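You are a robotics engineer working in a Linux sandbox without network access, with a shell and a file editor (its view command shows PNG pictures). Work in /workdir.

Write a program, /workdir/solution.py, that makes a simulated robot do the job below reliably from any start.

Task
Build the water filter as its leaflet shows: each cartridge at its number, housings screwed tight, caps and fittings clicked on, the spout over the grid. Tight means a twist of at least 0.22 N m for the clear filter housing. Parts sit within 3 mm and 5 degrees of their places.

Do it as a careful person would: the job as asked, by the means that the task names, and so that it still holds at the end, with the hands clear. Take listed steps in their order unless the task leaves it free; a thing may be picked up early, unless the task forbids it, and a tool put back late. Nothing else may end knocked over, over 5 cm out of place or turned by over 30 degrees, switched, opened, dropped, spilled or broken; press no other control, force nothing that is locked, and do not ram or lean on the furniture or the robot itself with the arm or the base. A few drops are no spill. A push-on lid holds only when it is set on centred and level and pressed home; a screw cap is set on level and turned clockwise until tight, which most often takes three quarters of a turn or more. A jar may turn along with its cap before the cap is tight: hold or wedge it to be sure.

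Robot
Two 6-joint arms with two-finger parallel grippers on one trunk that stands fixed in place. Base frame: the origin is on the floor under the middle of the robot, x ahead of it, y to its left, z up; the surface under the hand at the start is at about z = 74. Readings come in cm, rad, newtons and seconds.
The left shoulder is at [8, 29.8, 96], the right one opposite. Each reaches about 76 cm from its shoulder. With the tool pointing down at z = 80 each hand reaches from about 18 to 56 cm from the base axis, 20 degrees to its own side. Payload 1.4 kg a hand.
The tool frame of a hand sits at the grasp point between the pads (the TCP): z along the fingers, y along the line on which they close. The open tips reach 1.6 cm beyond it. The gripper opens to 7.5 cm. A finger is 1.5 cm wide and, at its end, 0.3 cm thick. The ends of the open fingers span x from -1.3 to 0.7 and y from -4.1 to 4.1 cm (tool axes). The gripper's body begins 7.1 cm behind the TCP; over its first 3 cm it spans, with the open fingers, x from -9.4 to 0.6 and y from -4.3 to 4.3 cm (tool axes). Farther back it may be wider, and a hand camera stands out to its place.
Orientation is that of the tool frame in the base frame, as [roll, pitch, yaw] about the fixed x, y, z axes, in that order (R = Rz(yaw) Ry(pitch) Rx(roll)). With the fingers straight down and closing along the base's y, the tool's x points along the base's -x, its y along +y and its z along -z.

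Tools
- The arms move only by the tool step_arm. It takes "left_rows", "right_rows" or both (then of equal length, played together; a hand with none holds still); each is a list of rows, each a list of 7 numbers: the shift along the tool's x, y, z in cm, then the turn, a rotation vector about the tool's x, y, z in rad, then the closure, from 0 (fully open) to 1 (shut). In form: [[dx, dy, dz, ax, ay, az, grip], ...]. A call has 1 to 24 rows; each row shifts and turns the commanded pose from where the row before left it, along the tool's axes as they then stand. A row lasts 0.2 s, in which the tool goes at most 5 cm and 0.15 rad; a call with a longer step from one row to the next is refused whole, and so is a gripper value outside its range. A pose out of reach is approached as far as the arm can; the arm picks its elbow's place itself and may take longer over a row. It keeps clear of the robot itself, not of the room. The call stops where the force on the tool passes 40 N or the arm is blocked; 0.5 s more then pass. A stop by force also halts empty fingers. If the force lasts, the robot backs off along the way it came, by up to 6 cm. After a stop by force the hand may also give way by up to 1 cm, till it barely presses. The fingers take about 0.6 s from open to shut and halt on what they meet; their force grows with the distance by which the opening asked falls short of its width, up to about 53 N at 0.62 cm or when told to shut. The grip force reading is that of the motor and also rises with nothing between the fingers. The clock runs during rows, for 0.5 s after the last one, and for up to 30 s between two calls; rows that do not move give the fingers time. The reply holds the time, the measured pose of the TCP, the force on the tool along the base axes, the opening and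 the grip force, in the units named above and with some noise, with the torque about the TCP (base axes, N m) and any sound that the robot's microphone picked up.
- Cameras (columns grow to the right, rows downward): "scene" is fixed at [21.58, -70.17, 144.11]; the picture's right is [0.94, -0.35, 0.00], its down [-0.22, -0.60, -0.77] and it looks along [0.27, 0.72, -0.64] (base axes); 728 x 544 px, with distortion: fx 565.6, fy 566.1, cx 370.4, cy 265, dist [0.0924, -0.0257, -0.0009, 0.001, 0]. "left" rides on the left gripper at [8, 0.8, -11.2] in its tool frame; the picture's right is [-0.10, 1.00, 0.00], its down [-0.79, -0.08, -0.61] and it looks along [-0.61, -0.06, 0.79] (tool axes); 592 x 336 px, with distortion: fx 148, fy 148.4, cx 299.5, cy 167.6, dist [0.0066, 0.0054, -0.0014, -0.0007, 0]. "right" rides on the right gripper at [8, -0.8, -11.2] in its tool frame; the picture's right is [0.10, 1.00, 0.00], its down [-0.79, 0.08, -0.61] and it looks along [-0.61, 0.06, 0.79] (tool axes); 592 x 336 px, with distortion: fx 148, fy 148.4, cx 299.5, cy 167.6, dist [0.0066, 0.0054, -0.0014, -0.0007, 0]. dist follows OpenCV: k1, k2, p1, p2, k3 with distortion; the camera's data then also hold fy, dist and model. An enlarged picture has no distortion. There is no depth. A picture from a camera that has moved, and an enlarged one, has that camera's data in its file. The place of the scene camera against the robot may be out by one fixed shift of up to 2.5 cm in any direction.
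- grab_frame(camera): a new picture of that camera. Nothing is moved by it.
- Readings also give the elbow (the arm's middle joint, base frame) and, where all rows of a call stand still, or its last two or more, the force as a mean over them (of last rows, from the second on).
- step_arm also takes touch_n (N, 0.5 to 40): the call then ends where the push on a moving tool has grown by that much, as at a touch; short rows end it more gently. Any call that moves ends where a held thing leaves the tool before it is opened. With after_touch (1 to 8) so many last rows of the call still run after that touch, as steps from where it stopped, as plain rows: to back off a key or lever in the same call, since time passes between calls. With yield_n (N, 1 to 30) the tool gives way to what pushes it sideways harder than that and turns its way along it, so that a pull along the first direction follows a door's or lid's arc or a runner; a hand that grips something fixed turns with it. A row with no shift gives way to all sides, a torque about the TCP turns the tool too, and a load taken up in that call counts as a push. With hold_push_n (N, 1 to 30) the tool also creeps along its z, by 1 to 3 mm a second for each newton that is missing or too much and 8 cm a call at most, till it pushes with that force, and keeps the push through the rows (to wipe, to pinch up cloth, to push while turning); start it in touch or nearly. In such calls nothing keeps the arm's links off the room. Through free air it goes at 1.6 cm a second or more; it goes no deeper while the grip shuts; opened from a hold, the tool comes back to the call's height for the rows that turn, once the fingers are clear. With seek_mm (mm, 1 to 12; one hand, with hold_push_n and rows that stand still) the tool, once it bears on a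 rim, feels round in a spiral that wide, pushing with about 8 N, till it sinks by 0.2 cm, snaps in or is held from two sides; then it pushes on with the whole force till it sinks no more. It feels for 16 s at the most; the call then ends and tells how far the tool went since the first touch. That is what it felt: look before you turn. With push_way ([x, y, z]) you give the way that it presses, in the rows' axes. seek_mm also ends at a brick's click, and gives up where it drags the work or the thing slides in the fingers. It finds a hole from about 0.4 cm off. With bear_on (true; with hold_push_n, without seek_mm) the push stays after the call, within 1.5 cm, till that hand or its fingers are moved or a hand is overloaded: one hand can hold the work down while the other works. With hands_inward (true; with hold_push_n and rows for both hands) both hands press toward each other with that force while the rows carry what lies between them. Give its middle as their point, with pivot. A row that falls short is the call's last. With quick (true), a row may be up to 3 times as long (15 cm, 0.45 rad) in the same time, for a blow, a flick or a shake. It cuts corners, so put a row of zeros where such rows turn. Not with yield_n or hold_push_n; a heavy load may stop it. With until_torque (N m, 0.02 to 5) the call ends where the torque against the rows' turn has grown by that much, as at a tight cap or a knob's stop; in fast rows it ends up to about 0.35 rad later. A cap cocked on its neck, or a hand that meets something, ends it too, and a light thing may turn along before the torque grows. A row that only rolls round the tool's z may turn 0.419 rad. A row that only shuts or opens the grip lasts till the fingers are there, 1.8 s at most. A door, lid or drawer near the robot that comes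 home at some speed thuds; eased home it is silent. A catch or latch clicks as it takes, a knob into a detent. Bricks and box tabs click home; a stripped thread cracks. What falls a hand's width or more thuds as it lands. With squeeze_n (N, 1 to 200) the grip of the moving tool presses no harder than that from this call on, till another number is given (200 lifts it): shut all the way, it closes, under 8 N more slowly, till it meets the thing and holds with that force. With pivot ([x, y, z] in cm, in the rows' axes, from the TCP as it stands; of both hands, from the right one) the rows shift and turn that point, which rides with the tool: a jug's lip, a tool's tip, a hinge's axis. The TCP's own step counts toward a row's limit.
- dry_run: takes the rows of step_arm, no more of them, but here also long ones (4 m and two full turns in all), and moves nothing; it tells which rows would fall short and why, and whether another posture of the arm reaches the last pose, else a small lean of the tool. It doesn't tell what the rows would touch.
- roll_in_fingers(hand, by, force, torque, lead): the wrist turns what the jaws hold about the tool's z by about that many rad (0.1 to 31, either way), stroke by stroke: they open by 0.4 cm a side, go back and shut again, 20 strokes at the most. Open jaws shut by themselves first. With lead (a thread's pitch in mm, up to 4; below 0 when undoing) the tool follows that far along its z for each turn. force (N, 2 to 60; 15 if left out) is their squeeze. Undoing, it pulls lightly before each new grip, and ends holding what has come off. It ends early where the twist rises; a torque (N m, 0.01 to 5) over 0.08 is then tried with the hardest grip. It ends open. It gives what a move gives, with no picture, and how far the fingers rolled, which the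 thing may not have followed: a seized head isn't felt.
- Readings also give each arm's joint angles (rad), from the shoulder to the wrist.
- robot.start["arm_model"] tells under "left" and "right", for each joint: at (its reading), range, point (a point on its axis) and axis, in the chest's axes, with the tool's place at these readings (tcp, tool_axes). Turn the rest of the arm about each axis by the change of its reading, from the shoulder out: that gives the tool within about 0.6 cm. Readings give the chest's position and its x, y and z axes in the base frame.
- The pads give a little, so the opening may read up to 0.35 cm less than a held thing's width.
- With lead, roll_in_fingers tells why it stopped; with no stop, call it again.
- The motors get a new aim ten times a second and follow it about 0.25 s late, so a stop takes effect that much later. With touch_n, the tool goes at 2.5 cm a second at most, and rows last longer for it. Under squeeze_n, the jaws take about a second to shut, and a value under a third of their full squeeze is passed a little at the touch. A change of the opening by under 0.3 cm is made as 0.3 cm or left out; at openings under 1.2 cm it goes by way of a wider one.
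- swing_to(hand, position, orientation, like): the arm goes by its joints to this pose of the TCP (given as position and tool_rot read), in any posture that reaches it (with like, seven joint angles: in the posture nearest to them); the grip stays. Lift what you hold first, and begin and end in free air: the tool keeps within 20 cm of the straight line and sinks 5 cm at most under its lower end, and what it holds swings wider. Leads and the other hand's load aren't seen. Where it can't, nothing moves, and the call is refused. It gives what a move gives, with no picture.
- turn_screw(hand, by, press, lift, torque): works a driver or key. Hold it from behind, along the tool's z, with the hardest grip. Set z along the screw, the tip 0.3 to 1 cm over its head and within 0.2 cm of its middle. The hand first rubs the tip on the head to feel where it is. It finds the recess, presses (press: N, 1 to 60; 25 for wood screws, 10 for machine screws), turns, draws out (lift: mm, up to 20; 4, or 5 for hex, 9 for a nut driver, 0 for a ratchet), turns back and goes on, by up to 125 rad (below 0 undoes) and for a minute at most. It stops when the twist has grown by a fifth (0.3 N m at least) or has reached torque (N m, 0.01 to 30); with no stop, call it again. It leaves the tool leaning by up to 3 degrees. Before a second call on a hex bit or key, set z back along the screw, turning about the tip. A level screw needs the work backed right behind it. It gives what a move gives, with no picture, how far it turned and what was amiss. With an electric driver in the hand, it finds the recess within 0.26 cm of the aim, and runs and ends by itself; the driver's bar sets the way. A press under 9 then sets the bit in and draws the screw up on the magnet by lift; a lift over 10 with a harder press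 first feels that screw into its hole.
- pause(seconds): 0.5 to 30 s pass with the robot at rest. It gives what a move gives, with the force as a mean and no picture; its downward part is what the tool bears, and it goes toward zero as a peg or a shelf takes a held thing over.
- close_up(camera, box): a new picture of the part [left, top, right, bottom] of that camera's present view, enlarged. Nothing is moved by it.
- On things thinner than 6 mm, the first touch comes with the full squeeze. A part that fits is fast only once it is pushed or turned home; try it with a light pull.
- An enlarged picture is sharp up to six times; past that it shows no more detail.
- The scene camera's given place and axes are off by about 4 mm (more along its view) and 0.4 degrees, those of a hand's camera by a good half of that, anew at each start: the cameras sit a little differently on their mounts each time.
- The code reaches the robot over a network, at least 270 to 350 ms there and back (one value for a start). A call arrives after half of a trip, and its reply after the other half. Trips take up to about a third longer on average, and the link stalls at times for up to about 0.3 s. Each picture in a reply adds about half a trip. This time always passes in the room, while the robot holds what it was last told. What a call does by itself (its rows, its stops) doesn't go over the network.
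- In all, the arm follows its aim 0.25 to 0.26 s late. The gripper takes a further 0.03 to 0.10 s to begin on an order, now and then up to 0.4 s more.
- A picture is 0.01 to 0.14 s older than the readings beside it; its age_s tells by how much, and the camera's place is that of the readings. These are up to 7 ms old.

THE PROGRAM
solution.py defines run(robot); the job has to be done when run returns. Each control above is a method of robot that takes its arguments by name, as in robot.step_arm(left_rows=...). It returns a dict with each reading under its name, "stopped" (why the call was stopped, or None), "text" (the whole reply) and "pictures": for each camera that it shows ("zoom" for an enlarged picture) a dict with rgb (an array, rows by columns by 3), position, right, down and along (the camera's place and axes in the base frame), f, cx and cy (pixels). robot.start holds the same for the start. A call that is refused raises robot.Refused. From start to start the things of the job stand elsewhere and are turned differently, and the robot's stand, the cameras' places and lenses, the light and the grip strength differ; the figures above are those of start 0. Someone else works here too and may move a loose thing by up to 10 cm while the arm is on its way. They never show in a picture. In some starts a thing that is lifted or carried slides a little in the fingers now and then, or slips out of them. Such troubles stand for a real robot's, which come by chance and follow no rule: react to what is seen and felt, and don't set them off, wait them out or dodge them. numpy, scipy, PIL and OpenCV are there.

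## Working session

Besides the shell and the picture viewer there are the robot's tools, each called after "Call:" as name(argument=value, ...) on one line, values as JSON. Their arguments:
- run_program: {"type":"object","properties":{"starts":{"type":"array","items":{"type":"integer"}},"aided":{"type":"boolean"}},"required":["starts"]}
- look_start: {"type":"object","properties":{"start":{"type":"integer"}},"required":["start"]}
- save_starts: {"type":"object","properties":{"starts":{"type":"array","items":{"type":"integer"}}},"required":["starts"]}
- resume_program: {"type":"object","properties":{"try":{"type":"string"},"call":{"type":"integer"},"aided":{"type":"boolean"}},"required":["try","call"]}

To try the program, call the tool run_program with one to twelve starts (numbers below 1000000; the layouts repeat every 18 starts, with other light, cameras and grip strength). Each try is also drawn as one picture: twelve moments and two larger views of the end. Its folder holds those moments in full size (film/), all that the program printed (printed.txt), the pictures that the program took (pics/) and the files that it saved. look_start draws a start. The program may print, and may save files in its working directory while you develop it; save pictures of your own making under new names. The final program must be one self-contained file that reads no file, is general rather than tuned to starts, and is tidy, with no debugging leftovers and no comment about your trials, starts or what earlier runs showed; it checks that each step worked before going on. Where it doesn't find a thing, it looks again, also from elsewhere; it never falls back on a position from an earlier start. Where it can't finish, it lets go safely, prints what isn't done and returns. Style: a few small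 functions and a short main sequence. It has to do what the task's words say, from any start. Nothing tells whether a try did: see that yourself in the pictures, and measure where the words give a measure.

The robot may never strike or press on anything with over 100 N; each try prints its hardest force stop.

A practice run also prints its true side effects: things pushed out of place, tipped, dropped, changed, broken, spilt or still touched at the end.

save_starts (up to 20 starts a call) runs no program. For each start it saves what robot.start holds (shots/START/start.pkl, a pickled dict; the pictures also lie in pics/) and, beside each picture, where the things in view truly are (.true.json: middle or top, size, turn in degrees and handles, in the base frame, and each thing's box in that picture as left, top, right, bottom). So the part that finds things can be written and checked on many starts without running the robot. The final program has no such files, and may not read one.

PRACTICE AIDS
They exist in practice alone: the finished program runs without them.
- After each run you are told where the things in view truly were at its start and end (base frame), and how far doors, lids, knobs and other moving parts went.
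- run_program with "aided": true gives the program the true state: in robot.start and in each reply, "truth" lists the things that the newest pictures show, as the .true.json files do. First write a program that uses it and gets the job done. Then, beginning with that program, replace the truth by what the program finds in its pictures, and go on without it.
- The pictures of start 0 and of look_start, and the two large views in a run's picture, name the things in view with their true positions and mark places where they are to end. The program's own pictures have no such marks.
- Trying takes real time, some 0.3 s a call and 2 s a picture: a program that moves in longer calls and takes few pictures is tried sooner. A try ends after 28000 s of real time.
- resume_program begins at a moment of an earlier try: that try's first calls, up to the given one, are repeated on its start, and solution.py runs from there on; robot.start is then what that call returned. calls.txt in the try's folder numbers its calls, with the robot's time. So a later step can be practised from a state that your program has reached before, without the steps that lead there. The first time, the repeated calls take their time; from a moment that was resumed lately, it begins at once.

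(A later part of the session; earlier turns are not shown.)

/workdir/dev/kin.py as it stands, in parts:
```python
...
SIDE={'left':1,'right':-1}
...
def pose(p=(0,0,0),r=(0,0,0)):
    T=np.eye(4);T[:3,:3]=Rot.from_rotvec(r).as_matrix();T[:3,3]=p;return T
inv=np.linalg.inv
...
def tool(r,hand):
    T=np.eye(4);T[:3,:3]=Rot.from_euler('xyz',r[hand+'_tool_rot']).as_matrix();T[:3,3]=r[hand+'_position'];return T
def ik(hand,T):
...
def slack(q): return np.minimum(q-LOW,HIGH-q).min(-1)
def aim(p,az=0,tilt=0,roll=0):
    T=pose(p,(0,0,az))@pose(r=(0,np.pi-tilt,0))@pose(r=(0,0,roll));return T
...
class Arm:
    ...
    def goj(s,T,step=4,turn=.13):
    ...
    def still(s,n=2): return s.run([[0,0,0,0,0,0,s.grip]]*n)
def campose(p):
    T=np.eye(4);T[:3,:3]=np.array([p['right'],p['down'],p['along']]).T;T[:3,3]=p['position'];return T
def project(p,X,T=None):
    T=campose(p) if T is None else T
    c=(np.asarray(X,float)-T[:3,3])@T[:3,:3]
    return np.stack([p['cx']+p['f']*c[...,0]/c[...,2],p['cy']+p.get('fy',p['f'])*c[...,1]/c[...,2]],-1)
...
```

View /workdir/pics/a.png

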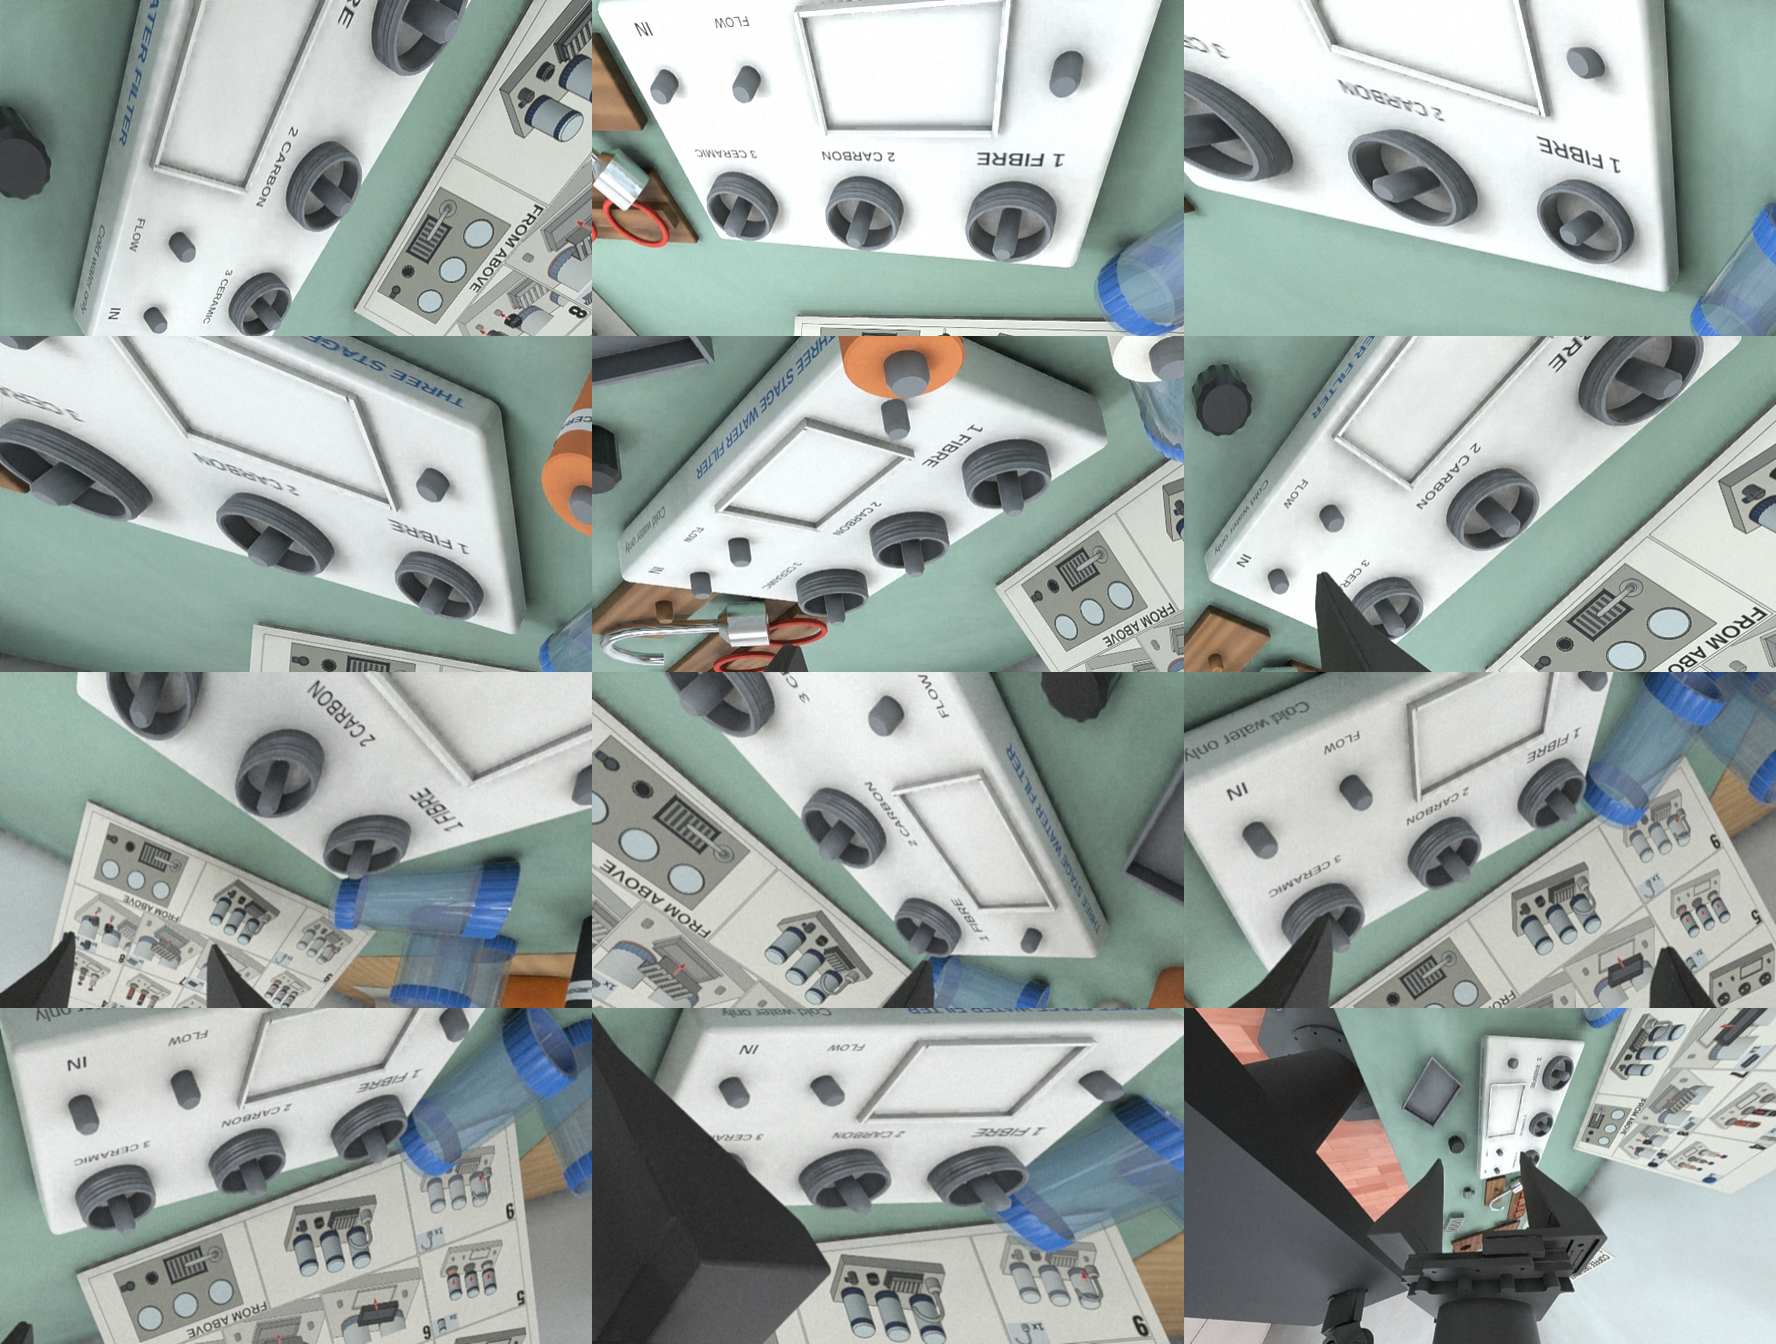

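```bash
cd /workdir; cat > solution.py <<'E'
import sys;sys.path.insert(0,'/workdir/dev')
from kin import *
def run(robot):
    st=robot.start
    log={'start':st,'views':[]}
    arms={h:Arm(robot,h) for h in SIDE}
    mount={h:inv(tool(st,h))@campose(st['pictures'][h]) for h in SIDE}
    park={h:aim((22,48*SIDE[h],104),.9*SIDE[h],.3) for h in SIDE}
    for h in SIDE: arms[h].goj(park[h])
    sc=st['pictures']['scene']
    things=[(t['name'],np.array(t['centre']),max(t['size'])) for t in st['truth']]
    k=round(st['left_position'][0],1)
    for name,c,size in things+[('elbow',np.array({29.2:[38,-18,75],30.6:[29.5,1,75],32.0:[38,-7,75]}[k]),8)]:
        uv=project(sc,c);d=np.linalg.norm(c-sc['position']);w=max(sc['f']*size*.7/d,40)
        if not(20<uv[0]<708 and 20<uv[1]<524): continue
        box=[int(max(0,uv[0]-w)),int(max(0,uv[1]-w*.75)),int(min(728,uv[0]+w)),int(min(544,uv[1]+w*.75))]
        log['views'].append(dict(hand='scene',name=name,zoom=robot.close_up(camera='scene',box=box)['pictures']['zoom']))
    for h in SIDE:
        a=arms[h]
        for x,y,z,az,tilt,roll in [(32,30,92,0,.5,0),(45,32,92,0,.2,0),(36,14,90,-.3,.3,0),(50,28,92,0,.6,.6),(44,20,92,.2,.5,-.6),(34,38,90,-.4,.4,0)]:
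            if h=='right': y=-y+5;z-=5;az=-az;roll=-roll
            T=aim((x,y,z),az,tilt,roll)
            if slack(ik(h,T))<0: print('no',x,y);continue
            a.goj(T);r=a.still()
            full=robot.close_up(camera=h,box=[0,0,592,336])['pictures']['zoom']
            log['views'].append(dict(hand=h,name='full',r={k:v for k,v in r.items() if k!='pictures'},zoom=full))
            for name,c,size in things+[('elbow',np.array({29.2:[38,-18,75],30.6:[29.5,1,75],32.0:[38,-7,75]}[k]),8)]:
                cc=(inv(campose(full))@[*c,1])[:3]
                uv=project(full,c);w=max(148*size*1.2/max(cc[2],1),45)
                if cc[2]<5 or np.linalg.norm(cc)>32 or not(120<uv[0]<470 and 30<uv[1]<150 or (100<uv[0]<200 or 410<uv[0]<490 or 275<uv[0]<335) and 50<uv[1]<200): continue
                box=[int(max(0,uv[0]-w)),int(max(0,uv[1]-w*.57)),int(min(592,uv[0]+w)),int(min(336,uv[1]+w*.57))]
                log['views'].append(dict(hand=h,name=name,r={k:v for k,v in r.items() if k!='pictures'},zoom=robot.close_up(camera=h,box=box)['pictures']['zoom']))
        a.goj(park[h])
    pickle.dump(log,open('log.pkl','wb'))
E
```

```text
(no output)
```

Call:
run_program(starts=[0,1], aided=true)

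```text
start 0: the program ran to its end; ended at 89 s after 99 calls; force stops 0; side effects: none; picture: runs/005_start0/film.png
truly, at the start (base frame, cm): red seal ring middle [57.2, -20.2, 76.0], turned -87.0 degrees; white filter cartridge middle [43.6, 26.3, 79.1], turned 63.0 degrees; red seal ring middle [57.5, -28.6, 76.0], turned -87.0 degrees; black filter cartridge middle [47.0, 35.1, 79.1], turned 24.0 degrees; red seal ring middle [57.9, -37.0, 76.0], turned -87.0 degrees; orange filter cartridge middle [36.3, 21.2, 79.1], turned -160.0 degrees; grey drip dish middle [32.1, 7.4, 74.8], turned -131.0 degrees; steel drip grid middle [32.3, -30.7, 75.1], turned -113.0 degrees; blue end cap middle [32.1, 27.7, 74.7], turned -169.0 degrees; clear filter housing middle [55.0, 21.2, 76.9], turned 89.0 degrees; blue end cap middle [27.1, 19.1, 74.7], turned 35.0 degrees; clear filter housing middle [56.0, 30.4, 79.8], turned -76.0 degrees; blue end cap middle [40.2, 37.8, 74.7], turned -174.0 degrees; clear filter housing middle [56.5, 38.3, 79.8], turned -90.0 degrees; curved spout middle [49.6, -23.6, 76.1], turned -57.0 degrees; black flow knob middle [35.2, -1.8, 75.2], turned -105.0 degrees
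truly, at the end (base frame, cm): red seal ring middle [57.2, -20.2, 76.0], turned -87.0 degrees; white filter cartridge middle [43.6, 26.3, 79.1], turned 63.0 degrees; red seal ring middle [57.5, -28.6, 76.0], turned -87.0 degrees; black filter cartridge middle [47.0, 35.1, 79.1], turned 24.0 degrees; red seal ring middle [57.9, -37.0, 76.0], turned -87.0 degrees; orange filter cartridge middle [36.3, 21.2, 79.1], turned -160.0 degrees; grey drip dish middle [32.1, 7.4, 74.8], turned -131.0 degrees; steel drip grid middle [32.3, -30.7, 75.1], turned -113.0 degrees; blue end cap middle [32.1, 27.7, 74.7], turned -169.0 degrees; clear filter housing middle [55.0, 21.2, 76.9], turned 89.0 degrees; blue end cap middle [27.1, 19.1, 74.7], turned 35.0 degrees; clear filter housing middle [56.0, 30.4, 79.8], turned -76.0 degrees; blue end cap middle [40.2, 37.8, 74.7], turned -174.0 degrees; clear filter housing middle [56.5, 38.3, 79.8], turned -90.0 degrees; curved spout middle [49.6, -23.6, 76.1], turned -57.0 degrees; black flow knob middle [35.2, -1.8, 75.2], turned -105.0 degrees

start 1: the program ran to its end; ended at 81 s after 89 calls; force stops 0; side effects: none; picture: runs/005_start1/film.png
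truly, at the start (base frame, cm): red seal ring middle [52.1, -27.9, 76.0], turned -90.0 degrees; white filter cartridge middle [39.2, 25.2, 79.1], turned -78.0 degrees; red seal ring middle [52.0, -36.3, 76.0], turned -90.0 degrees; black filter cartridge middle [31.2, 18.8, 79.1], turned 24.0 degrees; red seal ring middle [52.0, -44.7, 76.0], turned -90.0 degrees; orange filter cartridge middle [37.4, 9.3, 79.1], turned -101.0 degrees; grey drip dish middle [27.1, -6.5, 74.8], turned 23.0 degrees; steel drip grid middle [26.8, -35.0, 75.1], turned 144.0 degrees; blue end cap middle [26.8, 9.5, 74.7], turned -100.0 degrees; clear filter housing middle [50.4, 10.3, 76.9], turned 43.0 degrees; blue end cap middle [24.8, 16.0, 74.7], turned 165.0 degrees; clear filter housing middle [52.4, 20.6, 79.8], turned -81.0 degrees; blue end cap middle [26.7, 25.4, 74.7], turned 53.0 degrees; clear filter housing middle [51.5, 28.3, 79.8], turned -90.0 degrees; curved spout middle [40.4, -26.6, 75.2], turned -133.0 degrees; black flow knob middle [26.6, -27.0, 75.2], turned 45.0 degrees
truly, at the end (base frame, cm): red seal ring middle [52.1, -27.9, 76.0], turned -90.0 degrees; white filter cartridge middle [39.2, 25.2, 79.1], turned -78.0 degrees; red seal ring middle [52.0, -36.3, 76.0], turned -90.0 degrees; black filter cartridge middle [31.2, 18.8, 79.1], turned 24.0 degrees; red seal ring middle [52.0, -44.7, 76.0], turned -90.0 degrees; orange filter cartridge middle [37.4, 9.3, 79.1], turned -101.0 degrees; grey drip dish middle [27.1, -6.5, 74.8], turned 23.0 degrees; steel drip grid middle [26.8, -35.0, 75.1], turned 144.0 degrees; blue end cap middle [26.8, 9.5, 74.7], turned -100.0 degrees; clear filter housing middle [50.4, 10.3, 76.9], turned 43.0 degrees;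 blue end cap middle [24.8, 16.0, 74.7], turned 165.0 degrees; clear filter housing middle [52.4, 20.6, 79.8], turned -81.0 degrees; blue end cap middle [26.7, 25.4, 74.7], turned 53.0 degrees; clear filter housing middle [51.5, 28.3, 79.8], turned -90.0 degrees; curved spout middle [40.4, -26.6, 75.2], turned -133.0 degrees; black flow knob middle [26.6, -27.0, 75.2], turned 45.0 degrees
```

```bash
cd /workdir; cat > dev/sheet.py <<'E'
import cv2,numpy as np
def sheet(ims,path='/workdir/pics/a.png',cols=3,size=(592,336),labels=None):
    out=[]
    for i,im in enumerate(ims):
        s=min(size[0]/im.shape[1],size[1]/im.shape[0]);r=cv2.resize(np.ascontiguousarray(im),None,fx=s,fy=s,interpolation=cv2.INTER_AREA if s<1 else cv2.INTER_CUBIC) if s!=1 else im
        t=np.zeros((size[1],size[0],3),np.uint8);r=r[:size[1],:size[0]];t[:r.shape[0],:r.shape[1]]=r[...,::-1]
        if labels: cv2.putText(t,str(labels[i]),(4,16),0,.5,(0,255,255),1)
        out.append(t)
    while len(out)%cols: out.append(np.zeros_like(out[0]))
    cv2.imwrite(path,np.vstack([np.hstack(out[i:i+cols]) for i in range(0,len(out),cols)]))
E
cat > /tmp/t.py <<'E'
import sys;sys.path.insert(0,'/workdir/dev')
from kin import *
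from sheet import sheet
V=sum([pickle.load(open(f'/workdir/runs/005_start{s}/log.pkl','rb'))['views'] for s in (0,1)],[])
import collections;print(collections.Counter((v['name'],v['hand']) for v in V))
sel=lambda *k:[v['zoom']['rgb'] for v in V if any(x in v['name'] for x in k)]
sheet(sel('housing')[::2][:12],'/workdir/pics/a.png')
sheet(sel('elbow')[:6]+sel('grid')[:6],'/workdir/pics/b.png')
E
python3 /tmp/t.py
```

```text
Counter({('clear filter housing', 'left'): 13, ('full', 'left'): 12, ('full', 'right'): 12, ('white filter cartridge', 'left'): 10, ('red seal ring', 'right'): 10, ('curved spout', 'right'): 9, ('red seal ring', 'scene'): 6, ('blue end cap', 'scene'): 6, ('clear filter housing', 'scene'): 6, ('blue end cap', 'left'): 6, ('black filter cartridge', 'left'): 6, ('elbow', 'right'): 6, ('orange filter cartridge', 'left'): 4, ('grey drip dish', 'right'): 3, ('white filter cartridge', 'scene'): 2, ('black filter cartridge', 'scene'): 2, ('orange filter cartridge', 'scene'): 2, ('grey drip dish', 'scene'): 2, ('steel drip grid', 'scene'): 2, ('curved spout', 'scene'): 2, ('black flow knob', 'scene'): 2, ('elbow', 'scene'): 2, ('steel drip grid', 'right'): 2, ('black flow knob', 'right'): 2, ('grey drip dish', 'left'): 1, ('elbow', 'left'): 1, ('blue end cap', 'right'): 1})
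```

View /workdir/pics/a.png

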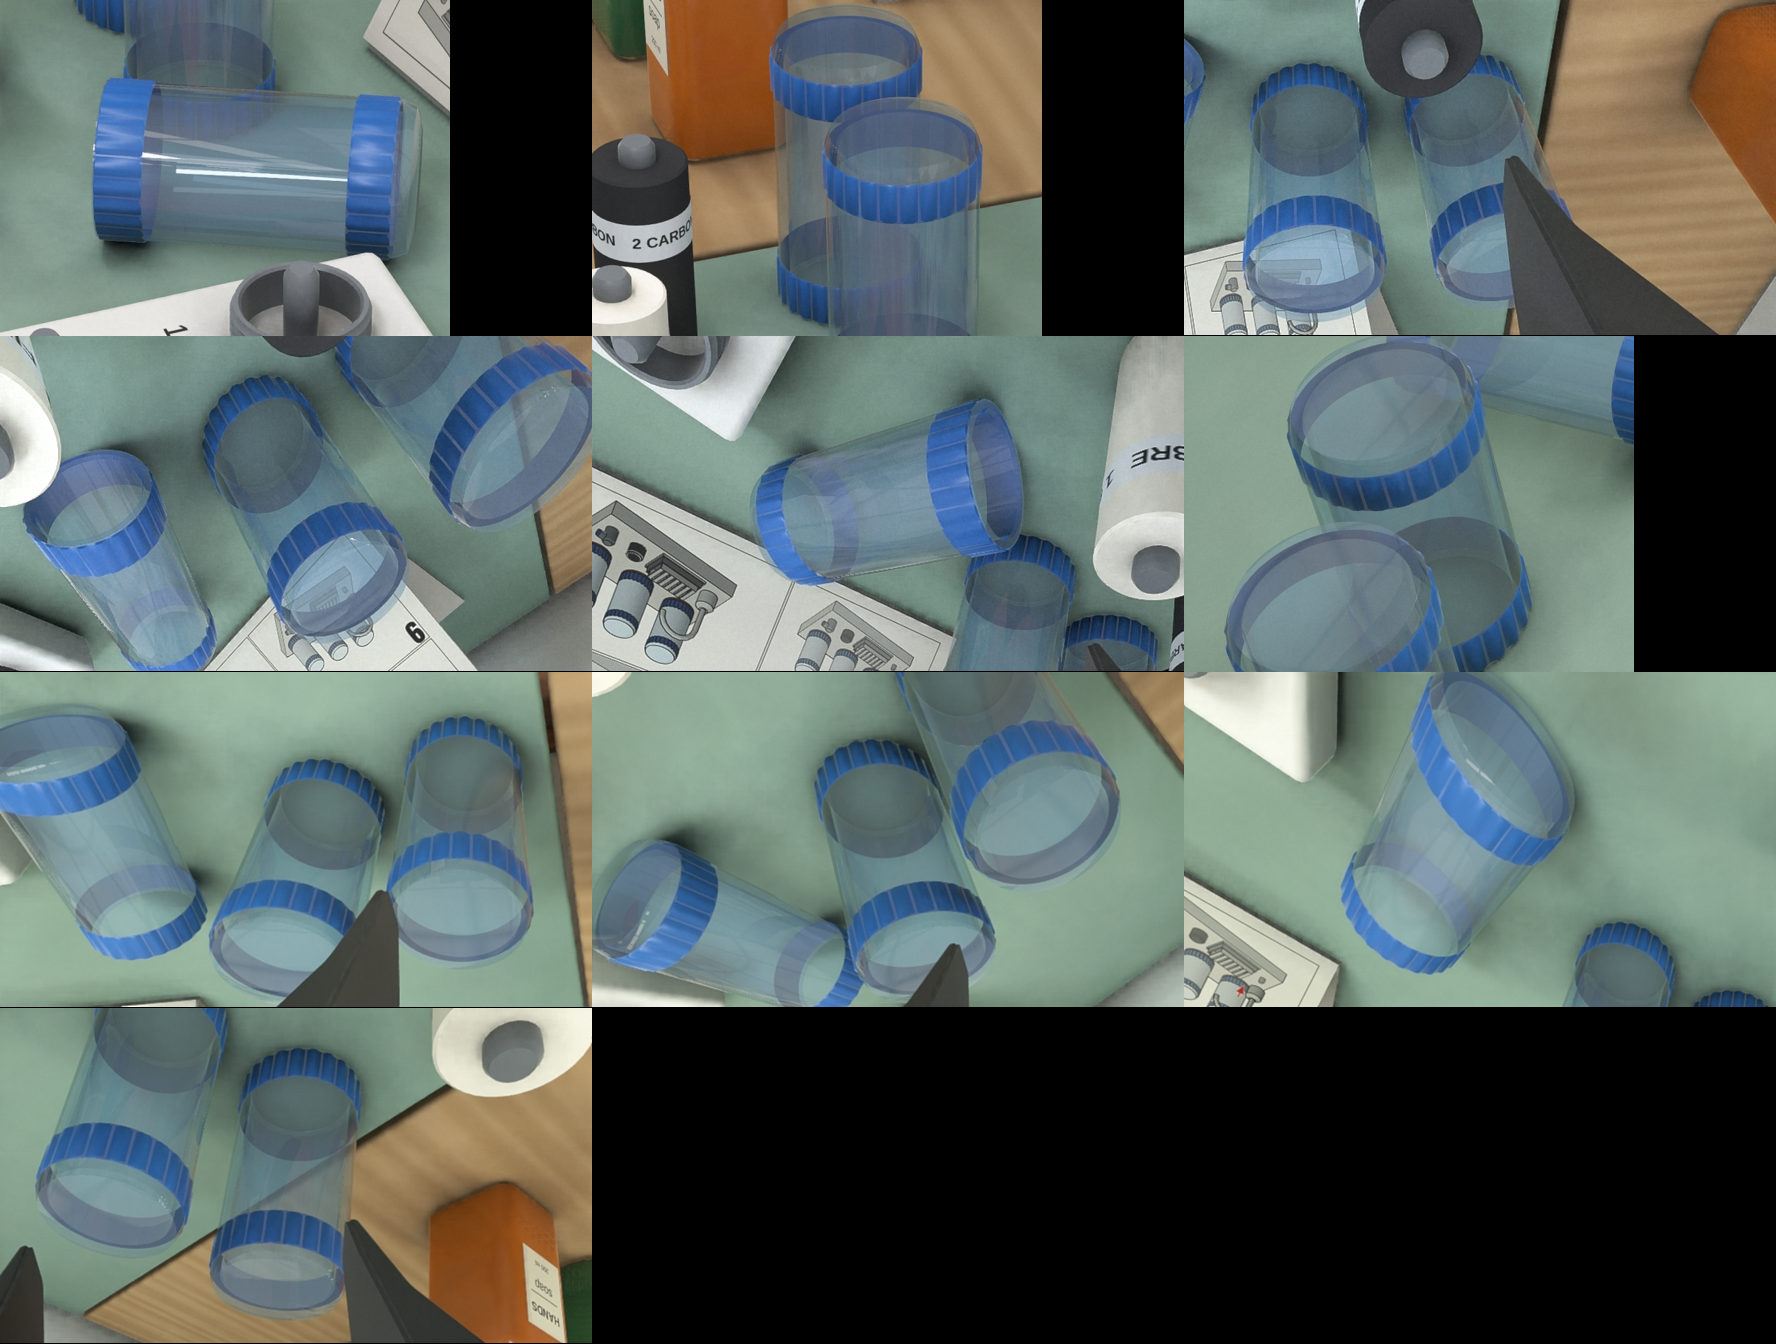

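View /workdir/pics/b.png

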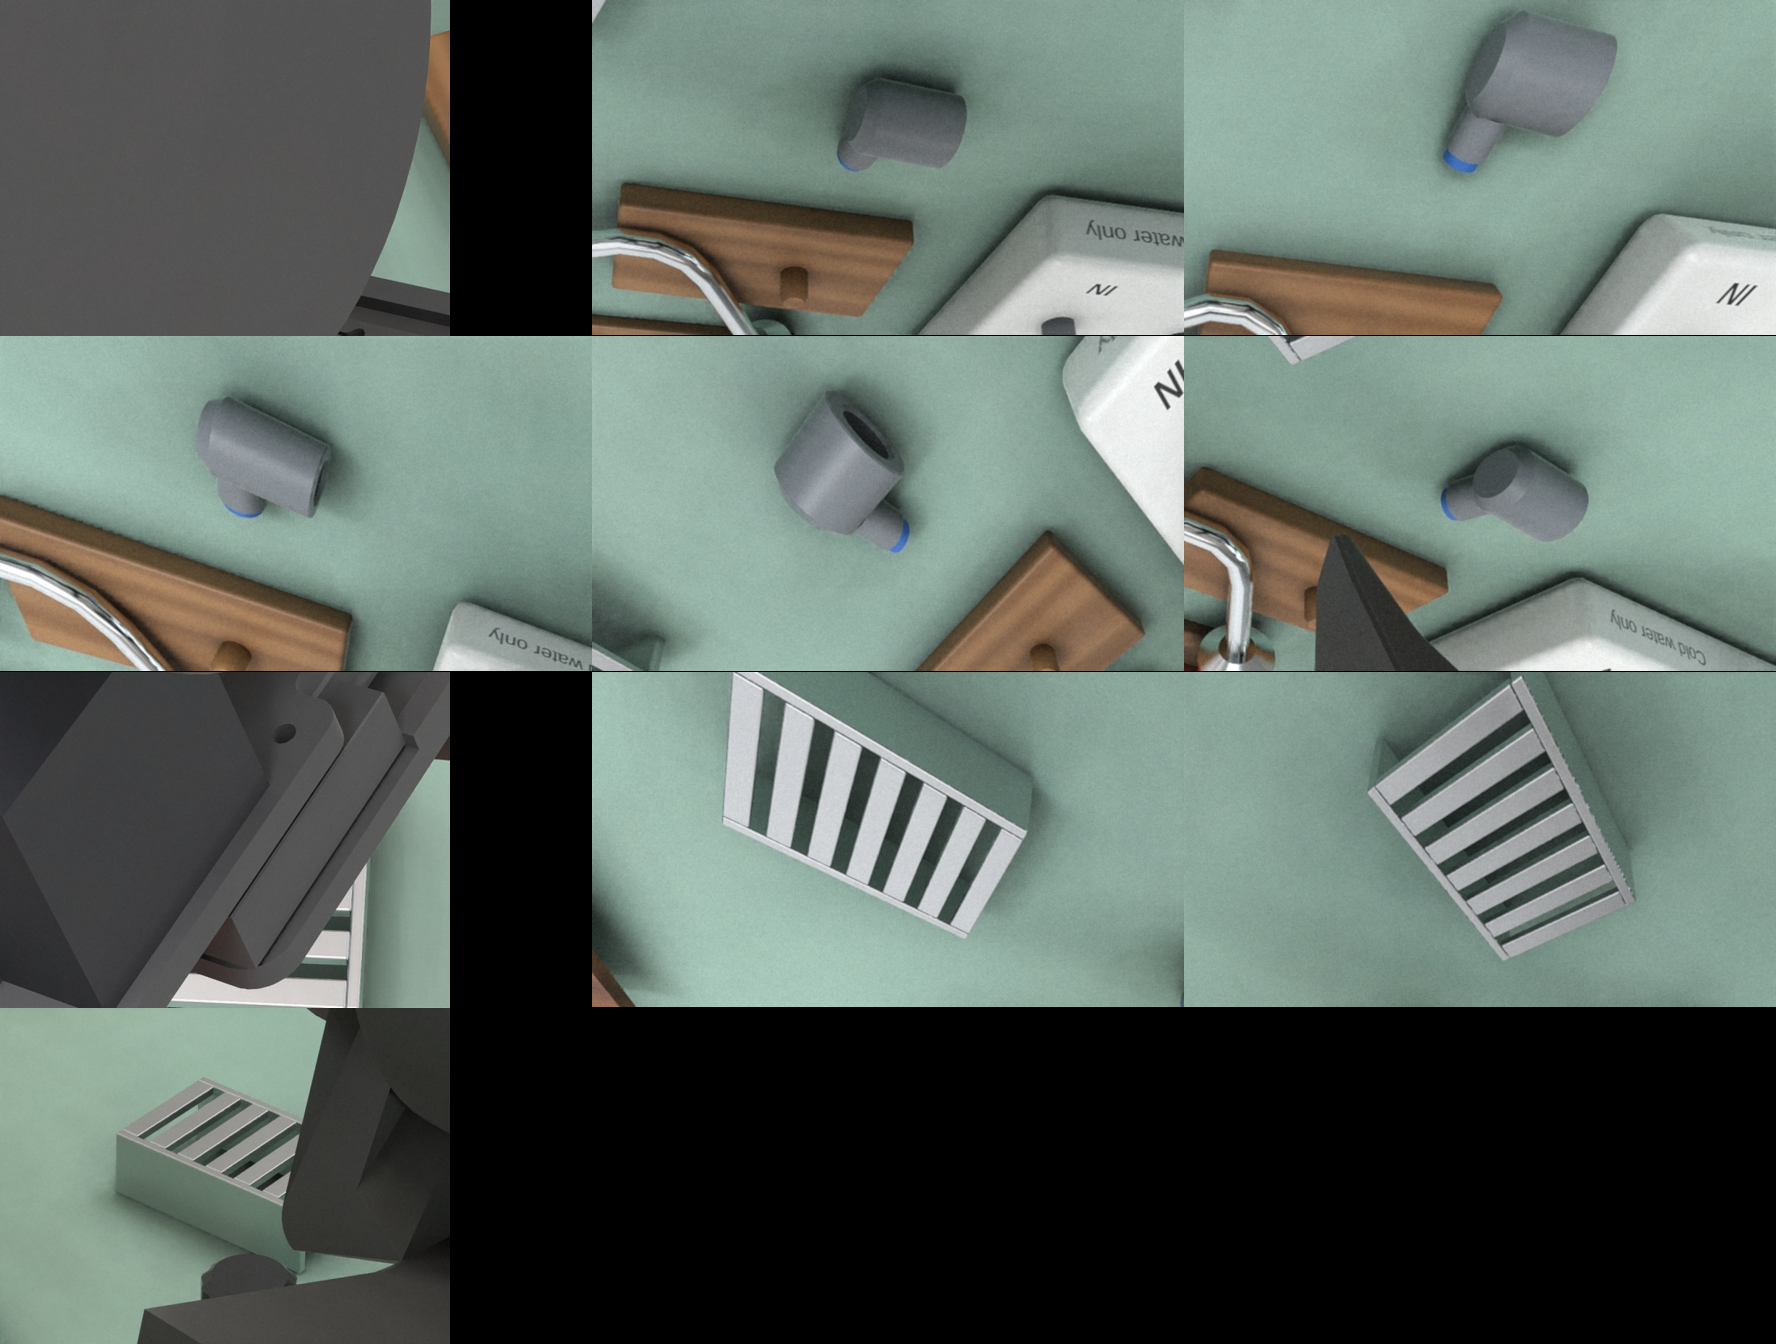

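```bash
cd /workdir; cat > /tmp/t.py <<'E'
import sys;sys.path.insert(0,'/workdir/dev')
from kin import *
from sheet import sheet
V=sum([pickle.load(open(f'/workdir/runs/005_start{s}/log.pkl','rb'))['views'] for s in (0,1)],[])
sel=lambda k,sc=False:[v['zoom']['rgb'] for v in V if k in v['name'] and (v['hand']=='scene')==sc]
sheet(sel('spout')[1:7]+sel('ring')[::4][:2]+sel('dish')[:1]+sel('knob')[:1]+sel('cap',1)[3:4]+sel('black filter',1)[1:2],'/workdir/pics/a.png')
E
python3 /tmp/t.py
```

```text
(no output)
```

View /workdir/pics/a.png

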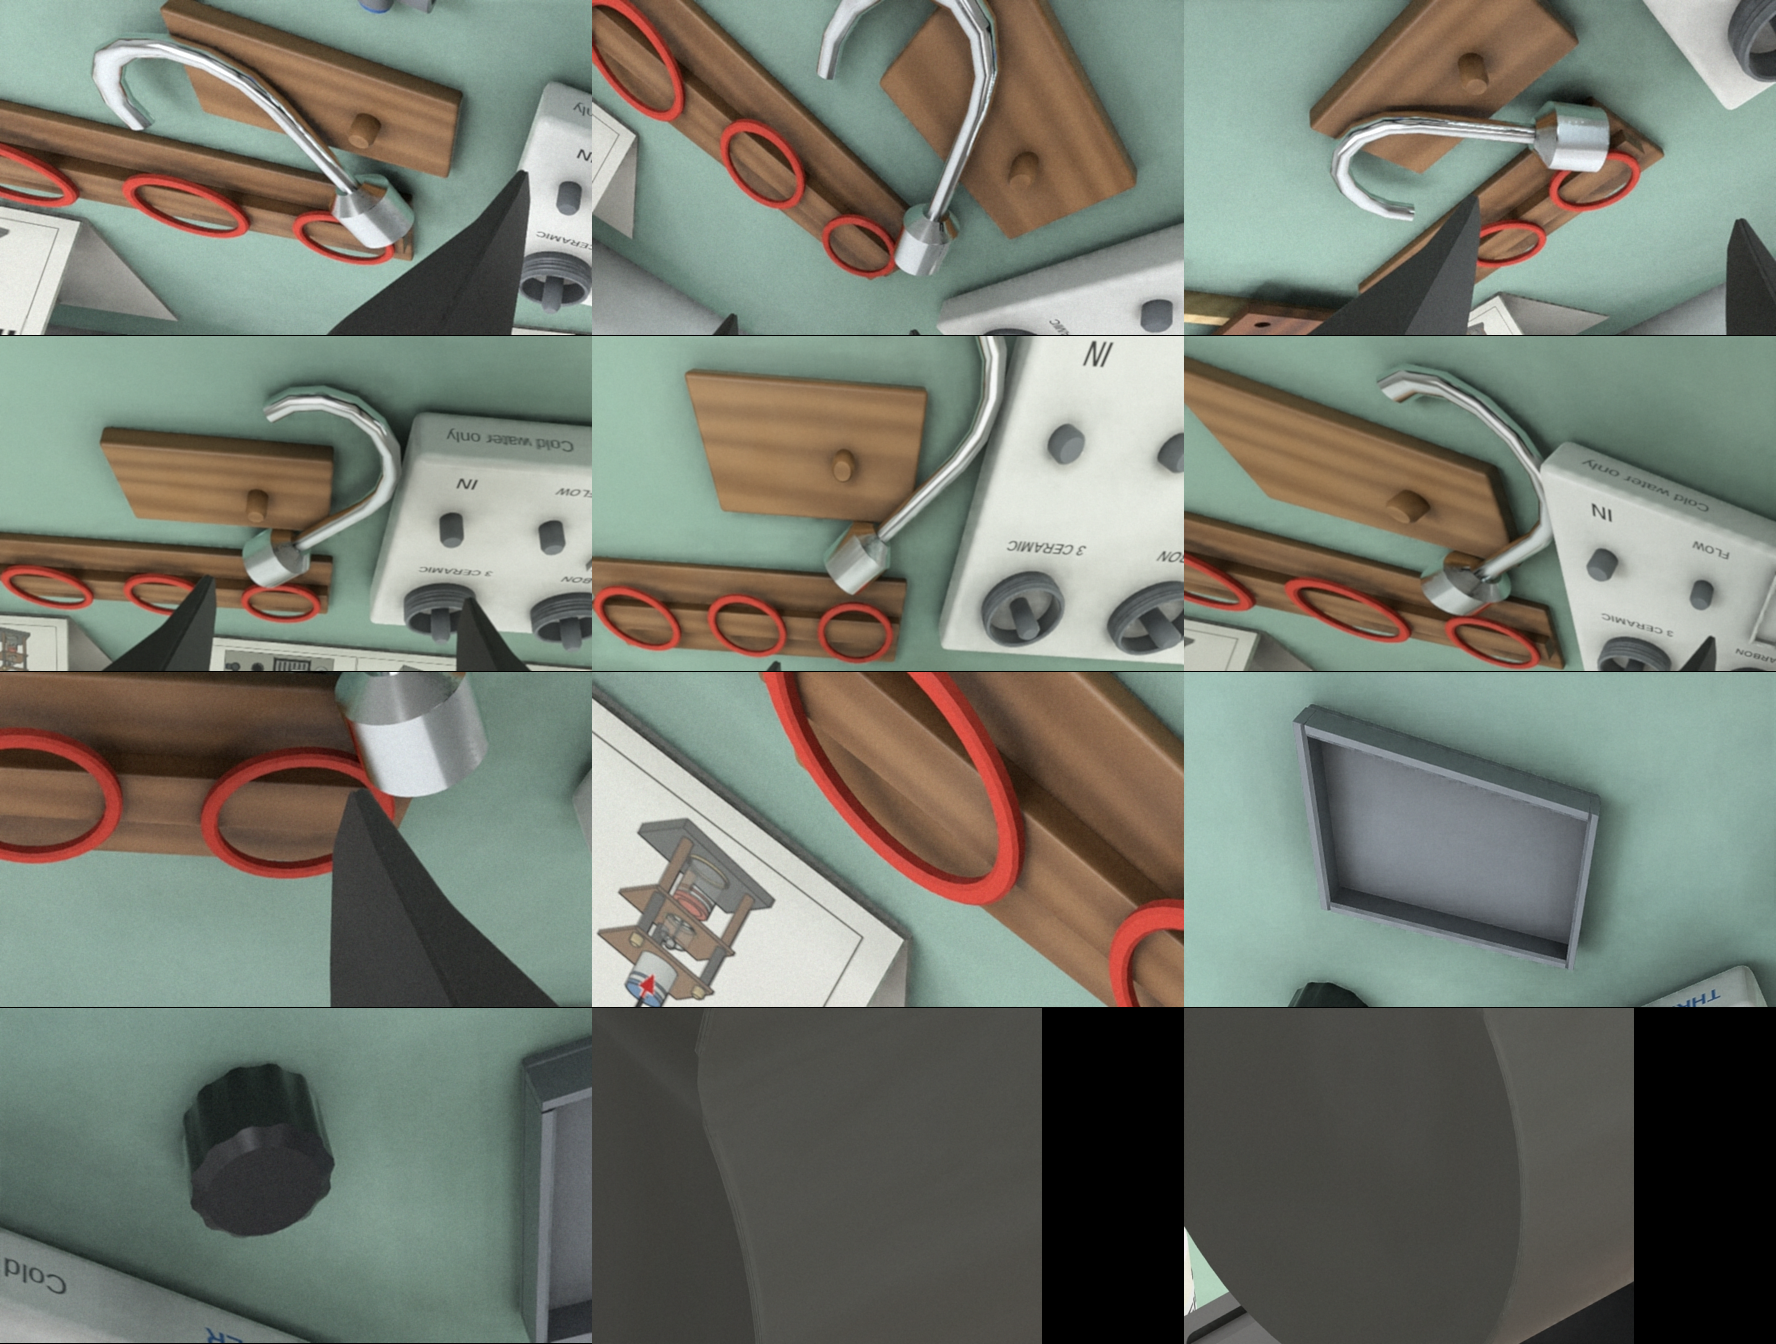

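```bash
cd /workdir; cat > dev/eng0.py <<'E'
"""dev-only fitter used to measure geometry"""
import numpy as np, cv2
from scipy.spatial import ConvexHull
from kin import *
def hull(pts):
    H=ConvexHull(pts);eq=H.equations
    planes=np.unique(np.round(eq,5),axis=0)
    E=[]
    for i,nb in enumerate(H.neighbors):
        for k,j in enumerate(nb):
            if i<j and eq[i,:3]@eq[j,:3]<1-1e-6:
                a,b=pts[np.delete(H.simplices[i],k)];L=np.linalg.norm(b-a);n=max(1,int(round(L/.25)))
                for t in (np.arange(n)+.5)/n: E.append([*(a+(b-a)*t),*((b-a)/L),*eq[i,:3],*eq[j,:3]])
    return planes,np.array(E).reshape(-1,4,3)
def lathe(prof,at=(0,0,0),n=40):
    a=np.arange(n)*2*np.pi/n
    return np.array([[r*np.cos(t),r*np.sin(t),z] for r,z in prof for t in a])+at
def box(size,at=(0,0,0)):
    return np.array([[i*size[0]/2,j*size[1]/2,k*size[2]] for i in(-1,1) for j in(-1,1) for k in(0,1)])+at
class Solid:
    def __init__(s,pts,hollow=None,use=True,origin=None):
        s.pts=pts;s.planes,s.E=hull(pts);s.hol=None;s.part=np.zeros(len(s.E),int)
        if hollow is not None:
            s.hol,E=hull(hollow);E=E[(E[:,2]*E[:,3]).sum(1)<.85];E[:,2]=np.nan;s.E=np.vstack([s.E,E]);s.part=np.r_[s.part,np.ones(len(E),int)]
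        if use is False: s.E=s.E[:0];s.part=s.part[:0]
        elif use is not True: k=use(s.E);s.E=s.E[k];s.part=s.part[k]
def span(pl,P,D,m):
    a=D@pl[:,:3].T;b=-(P@pl[:,:3].T+pl[:,3]+m);t=b/np.where(abs(a)<1e-9,1e-9,a)
    return np.maximum(np.where(a<-1e-9,t,-9).max(1),0),np.where(a>=-1e-9,t,9).min(1)
def hidden(solids,P,eye):
    h=np.zeros(len(P),bool);D=eye-P
    for s in solids:
        a,b=span(s.planes,P,D,.03);hit=a<b
        if s.hol is not None:
            c,d=span(s.hol,P,D,-.03);hit&=~((c<=a)&(d>=b))
        h|=hit
    return h
def outline(solids,eye,crease=.8):
    out=[];ids=[]
    for i,s in enumerate(solids):
        E=s.E;v=eye-E[:,0];f1=(E[:,2]*v).sum(1);f2=(E[:,3]*v).sum(1)
        k=(f1*f2<0)|(((E[:,2]*E[:,3]).sum(1)<crease)&(f1>0))|np.isnan(f1)
        out.append(E[k]);ids+=[2*i+p for p in s.part[k]]
    E=np.vstack(out);ids=np.array(ids);k=~hidden(solids,E[:,0],eye)
    return E[k,0],E[k,1],ids[k]
def proj(p,M,P):
    c=P@M[:3,:3].T+M[:3,3];z=np.maximum(c[:,2:],.1)
    return c[:,:2]/z*p['f']+[p['cx'],p['cy']]
def img(p):
    if 'img' not in p: p['img']=cv2.GaussianBlur(p['rgb'].astype(np.float32),(0,0),.7)
    return p['img']
def profiles(p,M,P,Tn,R,step=1.):
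    uv=proj(p,M,P);t=proj(p,M,P+.01*Tn)-uv;t/=np.linalg.norm(t,axis=1,keepdims=True)+1e-9;n=t[:,::-1]*[1,-1]
    s=np.arange(-R-1,R+2)*step;I=img(p);acc=0
    for o in(-2,0,2):
        g=(uv[:,None]+n[:,None]*s[None,:,None]+t[:,None]*o).astype(np.float32)
        acc=acc+cv2.remap(I,g[...,0],g[...,1],cv2.INTER_LINEAR,borderMode=cv2.BORDER_REPLICATE)/3
    G=np.linalg.norm(acc[:,2:]-acc[:,:-2],axis=2)/np.sqrt(acc[:,1:-1].mean(2)+20)
    h,w=I.shape[:2];ok=(uv[:,0]>3)&(uv[:,0]<w-4)&(uv[:,1]>3)&(uv[:,1]<h-4)&((P@M[:3,:3].T+M[:3,3])[:,2]>1)
    return uv,n,G*ok[:,None],s[1:-1]
def match(p,M,P,Tn,R,thr=1.):
    uv,n,G,s=profiles(p,M,P,Tn,R)
    pk=np.zeros_like(G);pk[:,1:-1]=G[:,1:-1]*((G[:,1:-1]>=G[:,2:])&(G[:,1:-1]>G[:,:-2]))
    j=np.clip((np.sqrt(pk)*np.exp(-(s/R)**2)).argmax(1),1,len(s)-2);i=np.arange(len(j))
    a,b,c=G[i,j-1],G[i,j],G[i,j+1];off=s[j]+np.clip(.5*(a-c)/np.minimum(a-2*b+c,-1e-6),-1,1)
    return uv+n*off[:,None],n,np.clip(pk[i,j]/thr-.5,0,1)
def jac(p,M,P,n):
    c=P@M[:3,:3].T+M[:3,3]
    g=np.c_[n,-(n*c[:,:2]).sum(1)/c[:,2]]*p['f']/c[:,2:]
    g=g@M[:3,:3]
    return np.c_[g,np.cross(P,g)]
def fit(p,M,solids,Rs=(12,8,5,3,3)):
    for R in Rs:
        P,Tn,ids=outline(solids,inv(M)[:3,3]);q,n,w=match(p,M,P,Tn,R)
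        for it in range(4):
            r=((q-proj(p,M,P))*n).sum(1);J=jac(p,M,P,n);W=w/(1+(r/(R/4))**2)**2
            d=np.linalg.solve(J.T@(J*W[:,None])+np.diag([1,1,1,100,100,100]),J.T@(W*r));M=M@pose(d[:3],d[3:])
    return M,(w*(abs(r)<1)).sum(),(w>0).sum()
def coarse(p,M,solids,R=60):
    P,Tn,ids=outline(solids,inv(M)[:3,3]);I=cv2.GaussianBlur(img(p).mean(2),(0,0),3)
    gx,gy=cv2.Sobel(I,cv2.CV_32F,1,0),cv2.Sobel(I,cv2.CV_32F,0,1);m=np.hypot(gx,gy);gx,gy=gx/(m+25),gy/(m+25)
    best=[]
    for a in np.arange(-.1,.101,.008):
      for b in np.arange(-.1,.101,.008):
       for c in(-.04,0,.04):
        M2=pose(r=(a,b,c))@M;uv=proj(p,M2,P[::3]);t=proj(p,M2,P[::3]+.01*Tn[::3])-uv;t/=np.linalg.norm(t,axis=1,keepdims=True)+1e-9
        u,v=np.round(uv).astype(int).T;k=(u>=0)&(u<I.shape[1])&(v>=0)&(v<I.shape[0])
        best.append(((gx[v[k],u[k]]*t[k,1]-gy[v[k],u[k]]*t[k,0]).__pow__(2).sum()-(gx[v[k],u[k]]*t[k,0]+gy[v[k],u[k]]*t[k,1]).__pow__(2).sum(),M2))
    best.sort(key=lambda b:-b[0]);return [b[1] for b in best[:4]]
def draw(p,M,solids,im=None,z=1):
    im=cv2.resize(p['rgb'],None,fx=z,fy=z,interpolation=cv2.INTER_CUBIC) if im is None else im
    P,Tn,ids=outline(solids,inv(M)[:3,3])
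    for u in (proj(p,M,P)+.5)*z-.5: 
        if abs(u).max()<1e4: cv2.circle(im,tuple(np.round(u*16).astype(int)),12,(255,0,255),-1,cv2.LINE_AA,4)
    return im
E
cat > /tmp/b0.py <<'E'
import sys;sys.path.insert(0,'/workdir/dev')
from eng0 import *
from sheet import sheet
def base(g):
    S=[Solid(box((17,26,2.8),(0,0,-2.8)),use=False)]
    for y in(8.8,0,-8.8):
        S.append(Solid(lathe([(g['nr'],0),(g['nr'],g['nh'])],(4.2,y,0)),lathe([(g['ni'],0),(g['ni'],g['nh'])],(4.2,y,0))))
        S.append(Solid(lathe([(g['sr'],0),(g['sr'],g['sh']-.5),(g['sr']-.2,g['sh'])],(4.2,y,0))))
    for y in g['ty']:
        S.append(Solid(lathe([(g['tr'],0),(g['tr'],g['th']-.3),(g['tr']-.2,g['th'])],(g['tx'],y,0))))
    return S
g=dict(nr=2.45,nh=1.6,ni=2.1,sr=.6,sh=3.0,tr=.55,th=1.5,tx=-4.5,ty=(10.6,-5.2,-10.6))
if __name__=='__main__':
    L=pickle.load(open('/workdir/runs/004_start0/log.pkl','rb'))
    S=base(g);B=pose((49.7,1.85,76.8));ims=[]
    for v in L['views'][::4]:
        p=v['zoom'];M0=inv(campose(p))@B
        M,a,b=max((fit(p,M,S) for M in coarse(p,M0,S)),key=lambda x:x[1]);print(a,b,Rot.from_matrix((M@inv(M0))[:3,:3]).as_rotvec(degrees=True),(M@inv(M0))[:3,3])
        ims.append(draw(p,M,S))
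    sheet(ims[:9])
E
time python3 /tmp/b0.py
```

```text
395.82037 672 [-1.832 -1.171 -1.973] [-0.401  0.177 -1.387]
493.26987 885 [-0.788 -0.957 -1.346] [-0.852 -0.33  -1.698]
409.52084 651 [ 4.738 -0.153 -0.281] [-0.293  1.797 -1.105]
460.98508 654 [ 2.213 -0.646 -0.625] [-0.009  1.364 -1.048]
537.3211 779 [-2.422 -0.976 -0.306] [-0.512 -0.395 -0.579]
469.05914 774 [-2.411 -3.158 -1.549] [ 0.071 -1.03  -2.087]
354.54874 598 [1.525 1.567 1.977] [-0.911 -1.064 -0.449]
356.0385 673 [1.399 0.354 0.63 ] [-0.572 -1.373 -1.107]
444.24713 738 [ 2.389 -3.025  0.775] [-0.182  0.258 -0.852]
472.66345 762 [ 2.391 -2.193 -0.438] [-0.529  0.149 -0.81 ]
377.4349 637 [ 2.482 -1.509  0.835] [ 0.46  -0.3   -0.511]
real	0m8.663s
user	0m7.303s
sys	0m0.294s
```

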